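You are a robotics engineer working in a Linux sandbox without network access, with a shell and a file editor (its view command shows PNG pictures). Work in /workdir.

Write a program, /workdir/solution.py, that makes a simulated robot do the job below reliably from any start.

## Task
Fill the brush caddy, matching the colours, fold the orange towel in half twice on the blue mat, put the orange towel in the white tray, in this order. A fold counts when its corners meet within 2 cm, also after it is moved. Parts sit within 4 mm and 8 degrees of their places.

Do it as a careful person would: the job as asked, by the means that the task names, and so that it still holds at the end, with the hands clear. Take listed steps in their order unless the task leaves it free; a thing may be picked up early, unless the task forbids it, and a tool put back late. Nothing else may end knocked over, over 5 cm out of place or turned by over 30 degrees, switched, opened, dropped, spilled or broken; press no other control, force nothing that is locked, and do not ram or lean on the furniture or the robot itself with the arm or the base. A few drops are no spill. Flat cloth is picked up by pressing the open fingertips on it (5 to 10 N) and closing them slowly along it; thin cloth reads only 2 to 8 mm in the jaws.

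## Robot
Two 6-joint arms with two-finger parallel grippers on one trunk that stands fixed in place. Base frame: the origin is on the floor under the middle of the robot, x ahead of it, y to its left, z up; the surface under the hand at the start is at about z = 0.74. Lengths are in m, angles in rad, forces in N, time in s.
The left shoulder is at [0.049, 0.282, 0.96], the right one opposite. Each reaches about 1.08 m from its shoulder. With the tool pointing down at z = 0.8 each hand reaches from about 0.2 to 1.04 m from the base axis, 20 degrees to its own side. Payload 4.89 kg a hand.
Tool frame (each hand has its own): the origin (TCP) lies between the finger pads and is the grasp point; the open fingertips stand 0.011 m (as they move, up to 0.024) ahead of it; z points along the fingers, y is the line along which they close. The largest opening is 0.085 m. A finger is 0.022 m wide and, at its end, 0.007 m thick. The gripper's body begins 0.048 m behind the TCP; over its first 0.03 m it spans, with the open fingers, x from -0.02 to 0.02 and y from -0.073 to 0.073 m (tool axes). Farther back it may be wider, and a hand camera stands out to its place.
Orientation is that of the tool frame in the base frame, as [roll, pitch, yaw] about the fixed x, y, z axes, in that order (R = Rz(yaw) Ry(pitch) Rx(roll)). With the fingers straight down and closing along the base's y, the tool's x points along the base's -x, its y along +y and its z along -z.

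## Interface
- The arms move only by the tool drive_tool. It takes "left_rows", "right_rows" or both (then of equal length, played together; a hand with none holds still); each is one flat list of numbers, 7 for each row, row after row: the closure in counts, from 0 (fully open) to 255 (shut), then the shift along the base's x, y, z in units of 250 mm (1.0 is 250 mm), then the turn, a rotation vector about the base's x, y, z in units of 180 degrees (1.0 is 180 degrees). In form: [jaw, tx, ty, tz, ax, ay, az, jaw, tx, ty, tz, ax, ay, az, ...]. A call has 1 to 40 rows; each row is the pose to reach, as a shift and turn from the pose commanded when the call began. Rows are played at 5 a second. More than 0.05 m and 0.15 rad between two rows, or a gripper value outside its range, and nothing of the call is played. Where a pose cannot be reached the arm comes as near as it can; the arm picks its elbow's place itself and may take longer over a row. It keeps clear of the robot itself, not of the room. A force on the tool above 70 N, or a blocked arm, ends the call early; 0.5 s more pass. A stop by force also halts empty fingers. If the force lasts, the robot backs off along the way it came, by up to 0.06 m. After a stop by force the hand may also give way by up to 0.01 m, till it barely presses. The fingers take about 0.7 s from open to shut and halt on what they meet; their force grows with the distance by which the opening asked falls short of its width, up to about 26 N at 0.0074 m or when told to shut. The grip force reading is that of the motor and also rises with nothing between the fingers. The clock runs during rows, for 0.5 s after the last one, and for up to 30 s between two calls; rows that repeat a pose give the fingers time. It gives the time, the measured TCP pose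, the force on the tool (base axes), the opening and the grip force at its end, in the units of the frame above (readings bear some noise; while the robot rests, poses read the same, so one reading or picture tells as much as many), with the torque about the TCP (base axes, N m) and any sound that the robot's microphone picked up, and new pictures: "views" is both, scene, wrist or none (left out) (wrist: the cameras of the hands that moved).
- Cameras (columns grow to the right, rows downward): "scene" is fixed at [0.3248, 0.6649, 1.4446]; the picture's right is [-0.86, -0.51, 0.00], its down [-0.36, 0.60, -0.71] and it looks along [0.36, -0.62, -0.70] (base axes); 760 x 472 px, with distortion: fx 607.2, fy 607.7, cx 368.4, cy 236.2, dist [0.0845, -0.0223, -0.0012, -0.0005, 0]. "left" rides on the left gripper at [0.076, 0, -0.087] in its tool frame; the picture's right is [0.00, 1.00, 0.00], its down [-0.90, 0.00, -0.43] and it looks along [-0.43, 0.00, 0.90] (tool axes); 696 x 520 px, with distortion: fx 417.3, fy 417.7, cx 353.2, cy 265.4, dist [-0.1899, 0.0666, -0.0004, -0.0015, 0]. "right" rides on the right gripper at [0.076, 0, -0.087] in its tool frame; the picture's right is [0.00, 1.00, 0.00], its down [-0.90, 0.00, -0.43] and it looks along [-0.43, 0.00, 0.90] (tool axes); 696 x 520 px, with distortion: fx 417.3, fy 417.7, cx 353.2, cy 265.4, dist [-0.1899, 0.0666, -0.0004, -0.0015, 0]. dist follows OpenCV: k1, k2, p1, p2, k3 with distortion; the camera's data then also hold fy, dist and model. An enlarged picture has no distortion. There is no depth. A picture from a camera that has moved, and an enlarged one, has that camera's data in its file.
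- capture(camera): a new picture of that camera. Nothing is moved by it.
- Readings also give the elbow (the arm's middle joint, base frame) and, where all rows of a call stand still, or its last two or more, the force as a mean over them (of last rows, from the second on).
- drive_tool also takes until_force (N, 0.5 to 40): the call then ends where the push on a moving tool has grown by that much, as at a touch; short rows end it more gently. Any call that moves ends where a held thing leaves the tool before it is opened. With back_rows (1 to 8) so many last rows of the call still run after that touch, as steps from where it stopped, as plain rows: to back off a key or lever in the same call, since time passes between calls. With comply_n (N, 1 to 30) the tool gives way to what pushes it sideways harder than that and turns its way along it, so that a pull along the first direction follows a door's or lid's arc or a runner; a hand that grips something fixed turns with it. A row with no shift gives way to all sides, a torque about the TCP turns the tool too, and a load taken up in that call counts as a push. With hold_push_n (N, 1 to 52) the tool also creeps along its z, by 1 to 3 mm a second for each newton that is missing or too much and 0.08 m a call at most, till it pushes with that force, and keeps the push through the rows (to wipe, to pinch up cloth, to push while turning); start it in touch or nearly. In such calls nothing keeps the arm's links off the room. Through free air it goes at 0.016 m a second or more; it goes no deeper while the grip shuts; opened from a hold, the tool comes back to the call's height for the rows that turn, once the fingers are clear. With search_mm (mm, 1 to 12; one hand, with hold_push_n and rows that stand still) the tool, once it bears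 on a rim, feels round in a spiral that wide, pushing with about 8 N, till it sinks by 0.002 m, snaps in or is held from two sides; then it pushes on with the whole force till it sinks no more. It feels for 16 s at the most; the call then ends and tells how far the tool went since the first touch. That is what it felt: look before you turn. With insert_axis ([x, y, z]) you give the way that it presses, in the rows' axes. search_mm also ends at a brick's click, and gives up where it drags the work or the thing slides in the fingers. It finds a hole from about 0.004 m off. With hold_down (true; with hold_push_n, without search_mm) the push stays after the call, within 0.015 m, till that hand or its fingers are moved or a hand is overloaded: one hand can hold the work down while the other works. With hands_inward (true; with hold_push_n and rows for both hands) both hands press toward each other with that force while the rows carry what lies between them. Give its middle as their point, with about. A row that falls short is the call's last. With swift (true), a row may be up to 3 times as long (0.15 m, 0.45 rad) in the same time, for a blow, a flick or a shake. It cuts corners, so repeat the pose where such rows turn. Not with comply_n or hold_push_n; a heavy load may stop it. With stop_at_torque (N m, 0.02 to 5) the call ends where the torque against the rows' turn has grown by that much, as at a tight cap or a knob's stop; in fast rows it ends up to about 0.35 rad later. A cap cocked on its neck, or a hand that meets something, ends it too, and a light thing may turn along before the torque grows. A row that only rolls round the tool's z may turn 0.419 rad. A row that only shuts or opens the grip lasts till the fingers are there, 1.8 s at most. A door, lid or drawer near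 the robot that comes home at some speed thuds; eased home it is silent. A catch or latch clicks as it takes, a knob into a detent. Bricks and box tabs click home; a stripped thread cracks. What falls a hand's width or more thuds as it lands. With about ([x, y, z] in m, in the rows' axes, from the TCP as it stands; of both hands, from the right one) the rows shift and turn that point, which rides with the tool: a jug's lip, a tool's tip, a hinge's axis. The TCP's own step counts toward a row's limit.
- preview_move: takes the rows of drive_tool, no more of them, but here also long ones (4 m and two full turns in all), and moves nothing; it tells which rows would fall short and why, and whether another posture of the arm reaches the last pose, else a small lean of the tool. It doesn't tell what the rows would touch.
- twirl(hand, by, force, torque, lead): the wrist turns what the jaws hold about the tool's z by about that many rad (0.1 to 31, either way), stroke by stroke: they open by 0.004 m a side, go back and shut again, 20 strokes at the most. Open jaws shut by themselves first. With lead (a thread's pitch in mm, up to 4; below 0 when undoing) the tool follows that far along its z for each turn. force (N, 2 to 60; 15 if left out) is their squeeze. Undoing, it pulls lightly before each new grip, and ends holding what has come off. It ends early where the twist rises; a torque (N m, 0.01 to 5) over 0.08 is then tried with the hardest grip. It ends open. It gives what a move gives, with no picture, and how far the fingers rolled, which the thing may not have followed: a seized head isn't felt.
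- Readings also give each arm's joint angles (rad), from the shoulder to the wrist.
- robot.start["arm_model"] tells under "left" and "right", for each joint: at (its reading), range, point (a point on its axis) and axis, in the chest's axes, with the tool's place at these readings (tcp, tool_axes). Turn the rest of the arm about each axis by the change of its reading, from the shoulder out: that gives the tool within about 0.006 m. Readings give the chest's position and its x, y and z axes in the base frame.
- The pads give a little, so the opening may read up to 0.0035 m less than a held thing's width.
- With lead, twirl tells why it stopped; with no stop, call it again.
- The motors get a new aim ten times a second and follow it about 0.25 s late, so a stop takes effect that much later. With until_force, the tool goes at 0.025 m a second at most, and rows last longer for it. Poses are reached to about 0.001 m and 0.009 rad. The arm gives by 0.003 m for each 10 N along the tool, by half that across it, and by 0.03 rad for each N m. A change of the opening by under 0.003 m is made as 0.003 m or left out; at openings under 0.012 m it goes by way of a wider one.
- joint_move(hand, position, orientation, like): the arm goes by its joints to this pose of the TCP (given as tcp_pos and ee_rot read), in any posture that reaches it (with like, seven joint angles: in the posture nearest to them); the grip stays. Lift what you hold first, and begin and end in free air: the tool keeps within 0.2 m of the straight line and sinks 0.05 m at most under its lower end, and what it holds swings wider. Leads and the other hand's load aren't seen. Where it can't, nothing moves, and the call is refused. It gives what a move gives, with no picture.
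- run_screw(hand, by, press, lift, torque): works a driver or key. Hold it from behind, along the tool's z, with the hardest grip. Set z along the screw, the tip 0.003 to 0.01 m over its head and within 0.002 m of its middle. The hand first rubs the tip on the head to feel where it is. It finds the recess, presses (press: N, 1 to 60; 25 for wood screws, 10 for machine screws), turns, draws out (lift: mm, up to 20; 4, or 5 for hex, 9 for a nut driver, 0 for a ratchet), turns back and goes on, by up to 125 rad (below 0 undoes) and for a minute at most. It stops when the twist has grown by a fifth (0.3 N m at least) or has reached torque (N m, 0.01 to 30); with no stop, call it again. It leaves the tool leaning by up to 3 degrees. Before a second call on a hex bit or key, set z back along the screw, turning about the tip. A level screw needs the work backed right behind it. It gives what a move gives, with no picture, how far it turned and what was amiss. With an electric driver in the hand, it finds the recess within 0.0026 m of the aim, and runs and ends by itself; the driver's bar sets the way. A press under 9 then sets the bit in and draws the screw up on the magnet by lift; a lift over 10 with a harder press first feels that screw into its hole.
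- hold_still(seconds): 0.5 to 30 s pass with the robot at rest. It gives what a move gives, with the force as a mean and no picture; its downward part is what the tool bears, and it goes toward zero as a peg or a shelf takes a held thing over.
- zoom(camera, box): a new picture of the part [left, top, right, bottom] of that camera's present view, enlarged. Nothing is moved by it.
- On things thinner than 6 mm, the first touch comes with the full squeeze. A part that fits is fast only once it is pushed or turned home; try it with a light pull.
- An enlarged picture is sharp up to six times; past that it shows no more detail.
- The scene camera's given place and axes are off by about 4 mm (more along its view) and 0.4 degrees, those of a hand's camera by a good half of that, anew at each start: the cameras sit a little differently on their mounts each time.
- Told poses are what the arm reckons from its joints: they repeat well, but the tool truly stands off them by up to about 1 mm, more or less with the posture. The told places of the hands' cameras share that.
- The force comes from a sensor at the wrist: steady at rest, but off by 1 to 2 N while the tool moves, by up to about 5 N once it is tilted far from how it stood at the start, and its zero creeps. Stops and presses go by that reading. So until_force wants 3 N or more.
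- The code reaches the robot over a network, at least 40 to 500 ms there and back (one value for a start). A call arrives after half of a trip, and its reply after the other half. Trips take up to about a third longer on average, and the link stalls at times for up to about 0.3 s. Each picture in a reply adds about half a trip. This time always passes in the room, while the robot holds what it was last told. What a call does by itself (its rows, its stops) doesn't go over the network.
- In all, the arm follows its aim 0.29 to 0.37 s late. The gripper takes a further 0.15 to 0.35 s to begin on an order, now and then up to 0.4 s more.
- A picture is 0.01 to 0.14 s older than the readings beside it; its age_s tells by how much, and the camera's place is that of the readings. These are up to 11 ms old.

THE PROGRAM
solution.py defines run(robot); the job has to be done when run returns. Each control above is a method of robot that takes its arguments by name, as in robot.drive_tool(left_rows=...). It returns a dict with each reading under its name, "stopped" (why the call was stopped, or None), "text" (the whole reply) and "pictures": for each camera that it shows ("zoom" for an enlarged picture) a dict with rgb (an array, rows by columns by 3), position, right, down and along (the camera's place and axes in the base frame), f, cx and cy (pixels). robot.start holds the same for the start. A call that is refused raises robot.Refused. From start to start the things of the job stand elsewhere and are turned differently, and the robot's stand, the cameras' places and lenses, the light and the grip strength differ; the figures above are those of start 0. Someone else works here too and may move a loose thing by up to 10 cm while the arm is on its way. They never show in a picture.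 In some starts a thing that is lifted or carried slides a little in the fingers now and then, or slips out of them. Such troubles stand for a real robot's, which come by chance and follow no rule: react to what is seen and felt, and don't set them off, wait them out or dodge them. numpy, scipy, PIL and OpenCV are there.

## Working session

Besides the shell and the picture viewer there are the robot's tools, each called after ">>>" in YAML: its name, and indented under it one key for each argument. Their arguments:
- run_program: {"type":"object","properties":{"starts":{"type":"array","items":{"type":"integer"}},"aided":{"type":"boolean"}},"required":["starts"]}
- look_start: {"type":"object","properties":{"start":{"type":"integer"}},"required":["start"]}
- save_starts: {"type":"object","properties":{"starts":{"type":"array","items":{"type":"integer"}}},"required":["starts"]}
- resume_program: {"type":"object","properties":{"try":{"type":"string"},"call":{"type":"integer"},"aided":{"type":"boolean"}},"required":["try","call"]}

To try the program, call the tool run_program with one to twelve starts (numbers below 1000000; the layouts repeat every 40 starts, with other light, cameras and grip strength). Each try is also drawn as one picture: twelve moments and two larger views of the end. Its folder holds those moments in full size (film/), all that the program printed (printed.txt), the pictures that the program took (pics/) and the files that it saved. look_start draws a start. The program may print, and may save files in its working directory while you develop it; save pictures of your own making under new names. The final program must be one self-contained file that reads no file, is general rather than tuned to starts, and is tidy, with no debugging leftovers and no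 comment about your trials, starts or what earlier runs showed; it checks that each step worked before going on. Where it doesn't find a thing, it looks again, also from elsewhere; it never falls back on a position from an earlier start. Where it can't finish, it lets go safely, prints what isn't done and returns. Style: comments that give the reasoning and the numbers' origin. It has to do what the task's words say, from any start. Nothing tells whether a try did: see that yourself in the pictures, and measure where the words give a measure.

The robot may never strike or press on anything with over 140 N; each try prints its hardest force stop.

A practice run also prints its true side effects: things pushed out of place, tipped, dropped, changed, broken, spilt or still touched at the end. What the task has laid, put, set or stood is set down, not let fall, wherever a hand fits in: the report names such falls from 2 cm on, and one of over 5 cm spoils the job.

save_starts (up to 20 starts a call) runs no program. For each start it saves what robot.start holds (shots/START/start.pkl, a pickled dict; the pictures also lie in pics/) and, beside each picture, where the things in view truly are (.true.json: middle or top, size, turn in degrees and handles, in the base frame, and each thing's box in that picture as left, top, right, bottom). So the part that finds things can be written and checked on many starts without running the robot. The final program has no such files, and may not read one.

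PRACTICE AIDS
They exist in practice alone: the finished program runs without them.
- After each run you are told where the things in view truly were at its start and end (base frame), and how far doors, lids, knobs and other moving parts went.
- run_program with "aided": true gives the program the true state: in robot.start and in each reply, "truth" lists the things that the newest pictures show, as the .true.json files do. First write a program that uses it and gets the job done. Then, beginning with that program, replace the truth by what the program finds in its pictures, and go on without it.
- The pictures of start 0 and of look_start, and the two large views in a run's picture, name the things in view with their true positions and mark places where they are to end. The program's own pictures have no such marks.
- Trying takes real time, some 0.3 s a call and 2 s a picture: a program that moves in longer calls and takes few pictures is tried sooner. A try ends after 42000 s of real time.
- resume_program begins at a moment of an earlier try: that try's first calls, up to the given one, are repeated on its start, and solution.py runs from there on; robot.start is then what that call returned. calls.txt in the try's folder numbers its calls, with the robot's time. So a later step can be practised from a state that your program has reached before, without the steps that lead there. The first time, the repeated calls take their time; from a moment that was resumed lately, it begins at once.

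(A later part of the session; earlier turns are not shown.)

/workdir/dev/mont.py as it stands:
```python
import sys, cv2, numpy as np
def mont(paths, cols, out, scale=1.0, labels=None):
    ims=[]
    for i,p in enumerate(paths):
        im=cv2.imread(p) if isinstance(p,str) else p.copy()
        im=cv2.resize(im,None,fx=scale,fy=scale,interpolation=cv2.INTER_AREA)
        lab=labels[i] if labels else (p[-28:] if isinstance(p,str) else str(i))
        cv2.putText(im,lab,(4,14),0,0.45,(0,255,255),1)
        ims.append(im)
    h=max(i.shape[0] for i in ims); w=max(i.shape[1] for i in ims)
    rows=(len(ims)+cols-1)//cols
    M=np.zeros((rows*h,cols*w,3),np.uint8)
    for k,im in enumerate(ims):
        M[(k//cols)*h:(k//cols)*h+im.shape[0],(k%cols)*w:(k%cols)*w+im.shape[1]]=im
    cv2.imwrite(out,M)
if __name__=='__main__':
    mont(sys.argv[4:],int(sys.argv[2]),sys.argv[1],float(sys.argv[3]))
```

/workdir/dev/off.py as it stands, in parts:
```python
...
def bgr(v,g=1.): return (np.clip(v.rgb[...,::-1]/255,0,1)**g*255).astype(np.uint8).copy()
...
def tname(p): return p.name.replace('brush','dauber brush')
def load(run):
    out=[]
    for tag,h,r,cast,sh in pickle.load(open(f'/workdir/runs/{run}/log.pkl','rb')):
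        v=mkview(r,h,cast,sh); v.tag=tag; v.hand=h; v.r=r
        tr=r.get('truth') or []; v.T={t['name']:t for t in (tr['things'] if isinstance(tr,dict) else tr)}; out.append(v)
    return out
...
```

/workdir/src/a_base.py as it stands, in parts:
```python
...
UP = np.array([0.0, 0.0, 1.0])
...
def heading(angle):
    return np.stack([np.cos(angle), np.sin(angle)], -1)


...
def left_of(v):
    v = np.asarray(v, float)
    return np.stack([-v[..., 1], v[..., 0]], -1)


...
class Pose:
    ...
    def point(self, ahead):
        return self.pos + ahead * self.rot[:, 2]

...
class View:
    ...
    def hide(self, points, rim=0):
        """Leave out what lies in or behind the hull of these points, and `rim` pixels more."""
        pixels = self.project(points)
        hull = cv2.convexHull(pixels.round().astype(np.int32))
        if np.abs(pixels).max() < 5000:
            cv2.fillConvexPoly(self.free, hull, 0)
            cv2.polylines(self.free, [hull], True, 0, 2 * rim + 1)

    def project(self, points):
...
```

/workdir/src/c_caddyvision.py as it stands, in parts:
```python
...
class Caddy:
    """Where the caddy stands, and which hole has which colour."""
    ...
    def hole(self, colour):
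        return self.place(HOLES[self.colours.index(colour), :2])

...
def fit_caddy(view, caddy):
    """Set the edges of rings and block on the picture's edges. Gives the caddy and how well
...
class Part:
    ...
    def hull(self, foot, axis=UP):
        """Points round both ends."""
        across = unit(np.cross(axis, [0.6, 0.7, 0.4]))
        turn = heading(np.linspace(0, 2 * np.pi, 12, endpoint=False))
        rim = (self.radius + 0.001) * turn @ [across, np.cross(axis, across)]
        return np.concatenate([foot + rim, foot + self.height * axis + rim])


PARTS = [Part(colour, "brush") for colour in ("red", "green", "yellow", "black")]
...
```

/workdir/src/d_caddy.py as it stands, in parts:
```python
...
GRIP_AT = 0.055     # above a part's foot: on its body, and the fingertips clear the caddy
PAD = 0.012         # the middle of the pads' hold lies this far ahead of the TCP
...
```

>>> run_program:
  starts: [6,19,18,11,22,24,3,38]
  aided: true

```text
start 6: the program ran to its end; ended at 222 s after 89 calls; force stops 0; side effects: none; picture: runs/018_start6/film.png
truly, at the start (base frame, m): brush caddy middle [0.924, 0.107, 0.758], turned -144.0 degrees; red dauber brush middle [0.612, 0.272, 0.784], turned -123.0 degrees; green dauber brush middle [0.622, 0.115, 0.784], turned -123.0 degrees; yellow dauber brush middle [0.767, 0.123, 0.784], turned -166.0 degrees; black dauber brush middle [0.884, 0.328, 0.784], turned 155.0 degrees; teal bottle middle [0.659, 0.383, 0.79], turned 107.0 degrees; purple bottle middle [0.693, 0.215, 0.79], turned 115.0 degrees; orange towel middle [0.725, -0.175, 0.76], its own corners [[0.643, -0.102, 0.743], [0.661, -0.218, 0.743], [0.763, -0.299, 0.743], [0.694, -0.159, 0.789]], 27% lying open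; blue mat top [0.745, -0.13, 0.74], turned 90.0 degrees; tray top [0.705, -0.48, 0.744], turned -90.0 degrees; white tray middle [0.705, -0.48, 0.755], turned -90.0 degrees
truly, at the end (base frame, m): brush caddy middle [0.925, 0.108, 0.758], turned -144.0 degrees; red dauber brush middle [0.954, 0.163, 0.792], turned -125.0 degrees; green dauber brush middle [0.909, 0.13, 0.792], turned -90.0 degrees; yellow dauber brush middle [0.863, 0.097, 0.792], turned -131.0 degrees; black dauber brush middle [0.942, 0.085, 0.792], turned 128.0 degrees; teal bottle middle [0.659, 0.383, 0.79], turned 107.0 degrees; purple bottle middle [0.897, 0.052, 0.798], turned 122.0 degrees; orange towel middle [0.725, -0.175, 0.76], its own corners [[0.643, -0.102, 0.743], [0.661, -0.218, 0.743], [0.763, -0.299, 0.743], [0.694, -0.159, 0.789]], 27% lying open; tray top [0.705, -0.48, 0.744], turned -90.0 degrees; white tray middle [0.705, -0.48, 0.755], turned -90.0 degrees
r 1.6 z 0.748; g 1.2 z 0.748; y 0.7 z 0.7474; b 1.0 z 0.7474; teal bottle: the hand can't reach it and its hole; looking again
p 1.3 z 0.7505; teal bottle: the hand can't reach it and its hole; looking again
teal bottle: the hand can't reach it and its hole; looking again
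teal bottle: the hand can't reach it and its hole; looking again
FAILED not in the caddy: teal bottle

start 19: the program ran to its end; ended at 220 s after 89 calls; force stops 0; side effects: none; picture: runs/018_start19/film.png
truly, at the start (base frame, m): brush caddy middle [0.954, 0.263, 0.758], turned -68.0 degrees; red dauber brush middle [0.818, 0.292, 0.784], turned -59.0 degrees; green dauber brush middle [0.653, 0.427, 0.784], turned -142.0 degrees; yellow dauber brush middle [0.579, 0.403, 0.784], turned 146.0 degrees; black dauber brush middle [0.584, 0.178, 0.784], turned -13.0 degrees; teal bottle middle [0.661, 0.302, 0.79], turned -35.0 degrees; purple bottle middle [0.568, 0.121, 0.79], turned 54.0 degrees; orange towel middle [0.828, -0.055, 0.759], its own corners [[0.791, 0.052, 0.743], [0.748, -0.054, 0.743], [0.788, -0.191, 0.743], [0.848, 0.03, 0.769]], 30% lying open; blue mat top [0.795, -0.08, 0.74], turned 90.0 degrees; tray top [0.755, -0.43, 0.744], turned -90.0 degrees; white tray middle [0.755, -0.43, 0.755], turned -90.0 degrees
truly, at the end (base frame, m): brush caddy middle [0.954, 0.263, 0.758], turned -68.0 degrees; red dauber brush middle [0.907, 0.304, 0.792], turned -57.0 degrees; green dauber brush middle [0.927, 0.253, 0.792], turned 171.0 degrees; yellow dauber brush middle [0.948, 0.201, 0.792], turned 129.0 degrees; black dauber brush middle [0.98, 0.273, 0.792], turned 105.0 degrees; teal bottle middle [0.958, 0.326, 0.798], turned -42.0 degrees; purple bottle middle [0.568, 0.121, 0.79], turned 54.0 degrees; orange towel middle [0.828, -0.055, 0.759], its own corners [[0.791, 0.052, 0.743], [0.748, -0.054, 0.743], [0.788, -0.191, 0.743], [0.848, 0.03, 0.769]], 30% lying open; blue mat top [0.795, -0.08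, 0.74], turned 90.0 degrees; tray top [0.755, -0.43, 0.744], turned -90.0 degrees; white tray middle [0.755, -0.43, 0.755], turned -90.0 degrees
r 0.4 z 0.7478; g 0.6 z 0.748; y 1.3 z 0.7486; b 0.7 z 0.7483; t 0.5 z 0.7478; purple bottle: the hand can't reach it and its hole; looking again
purple bottle: the hand can't reach it and its hole; looking again
purple bottle: the hand can't reach it and its hole; looking again
purple bottle: the hand can't reach it and its hole; looking again
FAILED not in the caddy: purple bottle

start 18: the program ran to its end; ended at 227 s after 78 calls; force stops 0; side effects: none; picture: runs/018_start18/film.png
truly, at the start (base frame, m): brush caddy middle [0.551, 0.066, 0.758], turned -11.0 degrees; red dauber brush middle [0.253, 0.104, 0.784], turned -151.0 degrees; green dauber brush middle [0.349, -0.036, 0.784], turned 87.0 degrees; yellow dauber brush middle [0.509, -0.052, 0.784], turned 176.0 degrees; black dauber brush middle [0.273, 0.017, 0.784], turned 76.0 degrees; teal bottle middle [0.288, -0.065, 0.79], turned 22.0 degrees; purple bottle middle [0.392, 0.109, 0.79], turned 157.0 degrees; orange towel middle [0.511, -0.35, 0.761], its own corners [[0.439, -0.264, 0.743], [0.442, -0.385, 0.743], [0.545, -0.486, 0.743], [0.47, -0.297, 0.789]], 27% lying open; blue mat top [0.445, -0.33, 0.74], turned 90.0 degrees; tray top [0.405, -0.68, 0.744], turned -90.0 degrees; white tray middle [0.405, -0.68, 0.755], turned -90.0 degrees
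truly, at the end (base frame, m): brush caddy middle [0.554, 0.068, 0.758], turned -13.0 degrees; red dauber brush middle [0.493, 0.053, 0.792], turned -133.0 degrees; green dauber brush middle [0.548, 0.04, 0.792], turned 66.0 degrees; yellow dauber brush middle [0.602, 0.028, 0.792], turned -173.0 degrees; black dauber brush middle [0.56, 0.095, 0.792], turned 41.0 degrees; teal bottle middle [0.505, 0.108, 0.798], turned 29.0 degrees; purple bottle middle [0.614, 0.084, 0.798], turned 140.0 degrees; orange towel middle [0.511, -0.35, 0.761], its own corners [[0.439, -0.264, 0.743], [0.442, -0.385, 0.743], [0.545, -0.486, 0.743], [0.47, -0.297, 0.789]], 27% lying open; blue mat top [0.445, -0.33, 0.74], turned 90.0 degrees; tray top [0.405, -0.68, 0.744], turned -90.0 degrees; white tray middle [0.405, -0.68, 0.755], turned -90.0 degrees
r 1.1 z 0.7745; time_s: 66.8
left_tcp_pos: [0.4933, 0.0539, 0.8126]
left_ee_rot: [-3.138, -0.002, 2.438]
left_contact_force: [-4.8, 1.5, 8.7]
left_mean force: [-0.73, 0.37, 7.05]
left_moment: [0.09, 0.07, 0.01]
left_grip_width: 0.0265
left_grasp_force: 24.1
left_joint angles: [0.461, 0.452, 0.0, 1.943, 2.391, 1.567 0.7456001014427126
g 1.1 z 0.7478; y 1.2 z 0.7484; b 0.5 z 0.7481; t 0.4 z 0.7482; p 1.1 z 0.749;

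start 11: the program ran to its end; ended at 192 s after 77 calls; force stops 0; side effects: none; picture: runs/018_start11/film.png
truly, at the start (base frame, m): brush caddy middle [0.644, -0.057, 0.758], turned -92.0 degrees; red dauber brush middle [0.762, -0.047, 0.784], turned -76.0 degrees; green dauber brush middle [0.549, -0.017, 0.784], turned 162.0 degrees; yellow dauber brush middle [0.483, -0.036, 0.784], turned 123.0 degrees; black dauber brush middle [0.425, 0.015, 0.784], turned -81.0 degrees; teal bottle middle [0.48, -0.108, 0.79], turned 13.0 degrees; purple bottle middle [0.411, -0.113, 0.79], turned 130.0 degrees; orange towel middle [0.657, -0.364, 0.761], its own corners [[0.581, -0.29, 0.743], [0.593, -0.407, 0.743], [0.685, -0.491, 0.744], [0.615, -0.305, 0.784]], 27% lying open; blue mat top [0.595, -0.38, 0.74], turned 90.0 degrees; tray top [0.555, -0.73, 0.744], turned -90.0 degrees; white tray middle [0.555, -0.73, 0.755], turned -90.0 degrees
truly, at the end (base frame, m): brush caddy middle [0.644, -0.058, 0.758], turned -92.0 degrees; red dauber brush middle [0.618, -0.001, 0.792], turned -80.0 degrees; green dauber brush middle [0.616, -0.057, 0.792], turned 118.0 degrees; yellow dauber brush middle [0.615, -0.113, 0.792], turned 103.0 degrees; black dauber brush middle [0.672, -0.058, 0.792], turned -42.0 degrees; teal bottle middle [0.675, -0.003, 0.798], turned 1.0 degrees; purple bottle middle [0.67, -0.114, 0.798], turned 139.0 degrees; orange towel middle [0.657, -0.364, 0.761], its own corners [[0.581, -0.29, 0.743], [0.593, -0.407, 0.743], [0.685, -0.491, 0.744], [0.615, -0.305, 0.784]], 27% lying open; blue mat top [0.595, -0.38, 0.74], turned 90.0 degrees; tray top [0.555, -0.73, 0.744], turned -90.0 degrees; white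 tray middle [0.555, -0.73, 0.755], turned -90.0 degrees
r 1.5 z 0.7476; g 1.2 z 0.7481; y 1.7 z 0.7477; b 0.7 z 0.7478; t 0.6 z 0.7482; p 0.8 z 0.7484;

start 22: the program ran to its end; ended at 181 s after 77 calls; force stops 0; side effects: none; picture: runs/018_start22/film.png
truly, at the start (base frame, m): brush caddy middle [0.839, 0.147, 0.758], turned 55.0 degrees; red dauber brush middle [0.586, 0.222, 0.784], turned -59.0 degrees; green dauber brush middle [0.6, 0.275, 0.784], turned -179.0 degrees; yellow dauber brush middle [0.777, 0.288, 0.784], turned -39.0 degrees; black dauber brush middle [0.52, 0.282, 0.784], turned 22.0 degrees; teal bottle middle [0.717, 0.325, 0.79], turned 38.0 degrees; purple bottle middle [0.652, 0.43, 0.79], turned -142.0 degrees; orange towel middle [0.659, -0.094, 0.759], its own corners [[0.612, 0.005, 0.743], [0.579, -0.113, 0.743], [0.637, -0.237, 0.743], [0.663, -0.001, 0.761]], 29% lying open; blue mat top [0.695, -0.08, 0.74], turned 90.0 degrees; tray top [0.655, -0.43, 0.744], turned -90.0 degrees; white tray middle [0.655, -0.43, 0.755], turned -90.0 degrees
truly, at the end (base frame, m): brush caddy middle [0.839, 0.147, 0.758], turned 55.0 degrees; red dauber brush middle [0.831, 0.085, 0.792], turned 13.0 degrees; green dauber brush middle [0.863, 0.131, 0.792], turned -132.0 degrees; yellow dauber brush middle [0.894, 0.177, 0.792], turned 1.0 degrees; black dauber brush middle [0.817, 0.162, 0.792], turned 8.0 degrees; teal bottle middle [0.785, 0.116, 0.798], turned 57.0 degrees; purple bottle middle [0.849, 0.208, 0.798], turned -135.0 degrees; orange towel middle [0.659, -0.094, 0.759], its own corners [[0.612, 0.005, 0.743], [0.579, -0.113, 0.743], [0.637, -0.237, 0.743], [0.663, -0.001, 0.761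]], 29% lying open; blue mat top [0.695, -0.08, 0.74], turned 90.0 degrees; tray top [0.655, -0.43, 0.744], turned -90.0 degrees; white tray middle [0.655, -0.43, 0.755], turned -90.0 degrees
r 0.8 z 0.7483; g 0.2 z 0.7487; y 1.0 z 0.7484; b 1.2 z 0.7488; t 0.6 z 0.7478; p 0.5 z 0.748;

start 24: the program ran to its end; ended at 318 s after 110 calls; force stops 0; side effects: none; picture: runs/018_start24/film.png
truly, at the start (base frame, m): brush caddy middle [0.658, 0.176, 0.758], turned -158.0 degrees; red dauber brush middle [0.283, 0.305, 0.784], turned 27.0 degrees; green dauber brush middle [0.508, 0.326, 0.784], turned -70.0 degrees; yellow dauber brush middle [0.446, 0.383, 0.784], turned -158.0 degrees; black dauber brush middle [0.469, 0.191, 0.784], turned 98.0 degrees; teal bottle middle [0.341, 0.176, 0.79], turned 31.0 degrees; purple bottle middle [0.407, 0.192, 0.79], turned 118.0 degrees; orange towel middle [0.537, -0.148, 0.759], its own corners [[0.467, -0.062, 0.743], [0.464, -0.181, 0.743], [0.552, -0.294, 0.743], [0.519, -0.065, 0.776]], 31% lying open; blue mat top [0.495, -0.08, 0.74], turned 90.0 degrees; tray top [0.455, -0.43, 0.744], turned -90.0 degrees; white tray middle [0.455, -0.43, 0.755], turned -90.0 degrees
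truly, at the end (base frame, m): brush caddy middle [0.658, 0.176, 0.758], turned -158.0 degrees; red dauber brush middle [0.699, 0.222, 0.792], turned 38.0 degrees; green dauber brush middle [0.647, 0.202, 0.792], turned -61.0 degrees; yellow dauber brush middle [0.595, 0.18, 0.792], turned -153.0 degrees; black dauber brush middle [0.433, 0.153, 0.753], turned 135.0 degrees; teal bottle middle [0.72, 0.172, 0.798], turned 11.0 degrees; purple bottle middle [0.616, 0.129, 0.798], turned 108.0 degrees; orange towel middle [0.537, -0.148, 0.759], its own corners [[0.467, -0.062, 0.743], [0.464, -0.181, 0.743], [0.552, -0.294, 0.743], [0.519, -0.065, 0.776]], 31% lying open; blue mat top [0.495, -0.08, 0.74], turned 90.0 degrees; tray top [0.455, -0.43, 0.744], turned -90.0 degrees; white tray middle [0.455, -0.43, 0.755], turned -90.0 degrees
r 0.9 z 0.7638; g 0.3 z 0.7482; y 1.0 z 0.7477; b 1.0 black brush: it is not between the jaws; looking again
t 1.0 z 0.7479; p 1.1 z 0.7482; b 32.2 black brush: it is not between the jaws; looking again
b 35.1 black brush: it is not between the jaws; looking again
b 34.6 black brush: it is not between the jaws; looking again
FAILED not in the caddy: black brush

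start 3: the program ran to its end; ended at 188 s after 77 calls; force stops 0; side effects: none; picture: runs/018_start3/film.png
truly, at the start (base frame, m): brush caddy middle [0.803, 0.147, 0.758], turned 131.0 degrees; red dauber brush middle [0.752, 0.34, 0.784], turned -99.0 degrees; green dauber brush middle [0.628, 0.179, 0.784], turned -55.0 degrees; yellow dauber brush middle [0.49, 0.174, 0.784], turned -149.0 degrees; black dauber brush middle [0.633, 0.401, 0.784], turned 138.0 degrees; teal bottle middle [0.548, 0.173, 0.79], turned 146.0 degrees; purple bottle middle [0.539, 0.237, 0.79], turned -153.0 degrees; orange towel middle [0.688, -0.132, 0.759], its own corners [[0.597, -0.069, 0.743], [0.626, -0.185, 0.743], [0.751, -0.257, 0.743], [0.637, -0.077, 0.782]], 29% lying open; blue mat top [0.695, -0.08, 0.74], turned 90.0 degrees; tray top [0.655, -0.43, 0.744], turned -90.0 degrees; white tray middle [0.655, -0.43, 0.755], turned -90.0 degrees
truly, at the end (base frame, m): brush caddy middle [0.802, 0.146, 0.758], turned 131.0 degrees; red dauber brush middle [0.86, 0.121, 0.792], turned -114.0 degrees; green dauber brush middle [0.822, 0.164, 0.792], turned -57.0 degrees; yellow dauber brush middle [0.785, 0.207, 0.792], turned -175.0 degrees; black dauber brush middle [0.78, 0.127, 0.792], turned 174.0 degrees; teal bottle middle [0.817, 0.084, 0.798], turned -177.0 degrees; purple bottle middle [0.743, 0.169, 0.798], turned -136.0 degrees; orange towel middle [0.688, -0.132, 0.759], its own corners [[0.597, -0.069, 0.743], [0.626, -0.185, 0.743], [0.751, -0.257, 0.743], [0.637, -0.077, 0.782]], 29% lying open; blue mat top [0.695, -0.08, 0.74], turned 90.0 degrees; tray top [0.655, -0.43, 0.744], turned -90.0 degrees; white tray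 middle [0.655, -0.43, 0.755], turned -90.0 degrees
r 0.6 z 0.7479; g 0.6 z 0.7478; y 1.2 z 0.7439; b 2.8 z 0.7478; t 0.9 z 0.7486; p 0.8 z 0.7488;

start 38: the program ran to its end; ended at 183 s after 77 calls; force stops 0; side effects: none; picture: runs/018_start38/film.png
truly, at the start (base frame, m): brush caddy middle [0.893, 0.123, 0.758], turned -23.0 degrees; red dauber brush middle [0.89, 0.334, 0.784], turned -108.0 degrees; green dauber brush middle [0.786, 0.319, 0.784], turned 120.0 degrees; yellow dauber brush middle [0.709, 0.168, 0.784], turned -170.0 degrees; black dauber brush middle [0.632, 0.277, 0.784], turned 101.0 degrees; teal bottle middle [0.704, 0.418, 0.79], turned -168.0 degrees; purple bottle middle [0.632, 0.188, 0.79], turned 67.0 degrees; orange towel middle [0.842, -0.17, 0.759], its own corners [[0.775, -0.082, 0.743], [0.769, -0.203, 0.743], [0.857, -0.317, 0.743], [0.821, -0.081, 0.77]], 30% lying open; blue mat top [0.795, -0.13, 0.74], turned 90.0 degrees; tray top [0.755, -0.48, 0.744], turned -90.0 degrees
truly, at the end (base frame, m): brush caddy middle [0.893, 0.122, 0.758], turned -23.0 degrees; red dauber brush middle [0.83, 0.118, 0.792], turned -124.0 degrees; green dauber brush middle [0.881, 0.096, 0.792], turned 107.0 degrees; yellow dauber brush middle [0.934, 0.074, 0.792], turned -171.0 degrees; black dauber brush middle [0.904, 0.148, 0.792], turned 172.0 degrees; teal bottle middle [0.851, 0.17, 0.798], turned -145.0 degrees; purple bottle middle [0.956, 0.127, 0.798], turned 36.0 degrees; orange towel middle [0.842, -0.17, 0.759], its own corners [[0.775, -0.082, 0.743], [0.769, -0.203, 0.743], [0.857, -0.317, 0.743], [0.821, -0.081, 0.77]], 30% lying open; blue mat top [0.795, -0.13, 0.74],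 turned 90.0 degrees; tray top [0.755, -0.48, 0.744], turned -90.0 degrees; white tray middle [0.755, -0.48, 0.755], turned -90.0 degrees
r 0.9 z 0.748; g 0.5 z 0.7481; y 0.5 z 0.7483; b 2.3 z 0.7479; t 0.4 z 0.7486; p 0.5 z 0.7485;
```

```bash
cd /workdir && cat > dev/t8.py <<'EOF'
exec(open('/workdir/dev/off.py').read())
ims=[]
for s in [6,19,18,11,22,24,3,38]:
  V=load('018_start%d'%s)
  for i,v in enumerate(V):
    if 'insert' in v.tag:
        c=v.T['brush caddy']; k=Caddy(c['centre'][:2],np.radians(c['yaw']),['red','green','yellow','teal','black','purple'])
        part=min(PARTS,key=lambda p:np.linalg.norm(np.array(v.T.get(tname(p),{'centre':[9,9,9]})['centre'])-v.tool.pos)); t=v.T[tname(part)]
        foot=v.tool.point(PAD)-GRIP_AT*UP
        v.hide(part.hull(foot),3)
        k2,fit=fit_caddy(v,k); d=np.array(t['centre'])-foot-part.height/2*UP; e=k2.hole(part.colour)-k.hole(part.colour)
        a=heading(v.tool.yaw); d=np.array([d[:2]@a,d[:2]@left_of(a),d[2]]); e=np.array([e@a,e@left_of(a)])
        if np.abs(d).max()>.002 or t['tilt']>1 or np.abs(e).max()>.0015 or (s==18 and part.colour=='red'):
            print(s,i,part.name,'hole',(e*1000).round(1),'%.2f'%fit,'held',(d*1000).round(1),t['tilt'],'w',v.r['left_grip_width'],'lean %.2f'%np.linalg.norm(v.tool.lean))
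            if s in(24,3): ims.append(bgr(v,.8)[130:,170:540])
print(t)
mont(ims[:6],6,'view/a.png',.6)
EOF
python3 dev/t8.py; sed -n 1,40p runs/018_start24/calls.txt | tr '\n' ';'
```

```text
6 13 green brush hole [ 0.2 -2. ] 0.58 held [1.6 1.2 0. ] 1 w 0.0264 lean 0.10
6 14 green brush hole [-0.  -1.9] 0.58 held [ 1.5  1.8 -0.4] 0 w 0.0264 lean 0.10
6 17 yellow brush hole [-1.  -1.8] 0.59 held [0.8 1.3 0.6] 0 w 0.0264 lean 0.01
6 18 yellow brush hole [-1.1 -1.8] 0.60 held [0.7 1.5 0.4] 1 w 0.0264 lean 0.01
6 21 black brush hole [ 0.7 -1.6] 0.56 held [-0.1  1.6  1.1] 0 w 0.026 lean 0.20
6 22 black brush hole [ 0.4 -1.9] 0.53 held [-0.2  1.6  0.6] 0 w 0.026 lean 0.20
6 29 purple bottle hole [ 0.6 -2.3] 0.52 held [0.8 1.3 0.4] 0 w 0.0335 lean 0.10
6 30 purple bottle hole [ 0.1 -2. ] 0.48 held [ 0.3  2.  -2.3] 0 w 0.0332 lean 0.11
18 9 red brush hole [-0.2 -0.3] 0.55 held [ 1.6  0.4 -0.1] 1 w 0.0265 lean 0.01
18 10 red brush hole [-0.   0.2] 0.53 held [ 1.6  0.1 -0.5] 0 w 0.0265 lean 0.00
24 9 red brush hole [-0.6  0.3] 0.56 held [  0.6  -0.  -15.8] 1 w 0.0268 lean 0.00
24 10 red brush hole [-0.5  0.4] 0.58 held [ -0.6  -0.1 -15.8] 1 w 0.0268 lean 0.00
38 9 red brush hole [-0.3 -1.9] 0.57 held [0.5 0.6 0.2] 0 w 0.0263 lean 0.01
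38 13 green brush hole [ 0.2 -1.9] 0.54 held [-0.4 -0.1 -0.2] 0 w 0.0263 lean 0.00
38 14 green brush hole [-0.4 -1.6] 0.51 held [-0.5 -0.1  0.1] 0 w 0.0263 lean 0.00
38 22 black brush hole [-0.4  0.3] 0.47 held [ 2.   0.1 -0.4] 0 w 0.0263 lean 0.00
{'name': 'purple bottle', 'centre': [0.954, 0.127, 0.841], 'size': [0.035, 0.035, 0.1], 'yaw': 36.0, 'tilt': 0, 'foot_top_z': [0.79, 0.891]}
1 2.6 s drive_tool;2 6.0 s drive_tool;3 9.3 s drive_tool;4 12.2 s drive_tool;5 18.9 s drive_tool;6 26.1 s drive_tool;7 29.4 s drive_tool;8 31.4 s drive_tool;9 34.8 s drive_tool;10 36.7 s drive_tool;11 38.7 s drive_tool;12 42.0 s drive_tool;13 43.9 s drive_tool;14 45.6 s drive_tool;15 48.7 s drive_tool;16 50.6 s drive_tool;17 52.3 s drive_tool;18 55.2 s drive_tool;19 58.4 s drive_tool;20 60.4 s drive_tool;21 64.3 s drive_tool;22 66.3 s drive_tool;23 68.6 s drive_tool;24 70.9 s drive_tool;25 72.8 s drive_tool;26 74.5 s drive_tool;27 78.9 s drive_tool;28 80.9 s drive_tool;29 82.6 s drive_tool;30 85.7 s drive_tool;31 89.0 s drive_tool;32 91.0 s drive_tool;33 94.8 s drive_tool;34 97.1 s drive_tool;35 99.3 s drive_tool;36 102.2 s drive_tool;37 104.1 s drive_tool;38 105.8 s drive_tool;39 110.1 s drive_tool;40 112.0 s drive_tool;
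```

View /workdir/view/a.png

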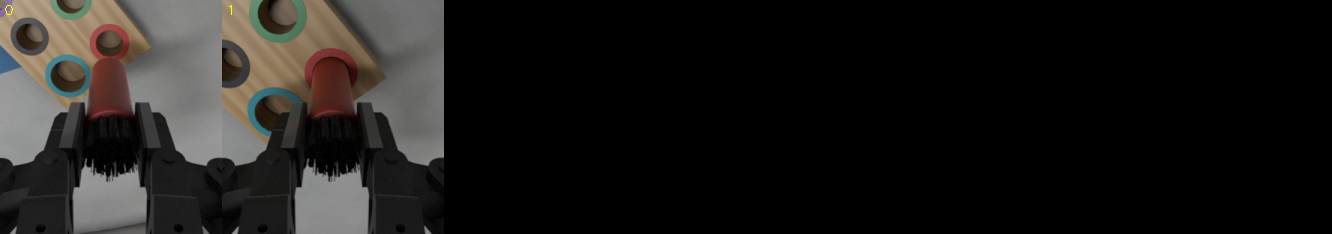

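```bash
cd /workdir && cat > dev/t9.py <<'EOF'
exec(open('/workdir/dev/off.py').read())
V=load('018_start24'); ims=[]
for i,v in enumerate(V):
    t=v.T.get('black dauber brush')
    if t and t['tilt']>10:
        u=v.project(t['centre']).round().astype(int)
        if 60<u[0]<636 and 60<u[1]<460 and v.free[u[1],u[0]] and len(ims)<12:
            ims.append(cv2.resize(np.pad(bgr(v,.7),((100,100),(100,100),(0,0)))[u[1]:u[1]+200,u[0]:u[0]+200],None,fx=1.05,fy=1.05)); last=t
print(last,len(V)); mont(ims,6,'view/a.png',1)
EOF
python3 dev/t9.py
```

```text
{'name': 'black dauber brush', 'centre': [0.433, 0.153, 0.753], 'size': [0.027, 0.027, 0.088], 'yaw': 135.0, 'tilt': 89, 'foot_top_z': [0.734, 0.772]} 51
```

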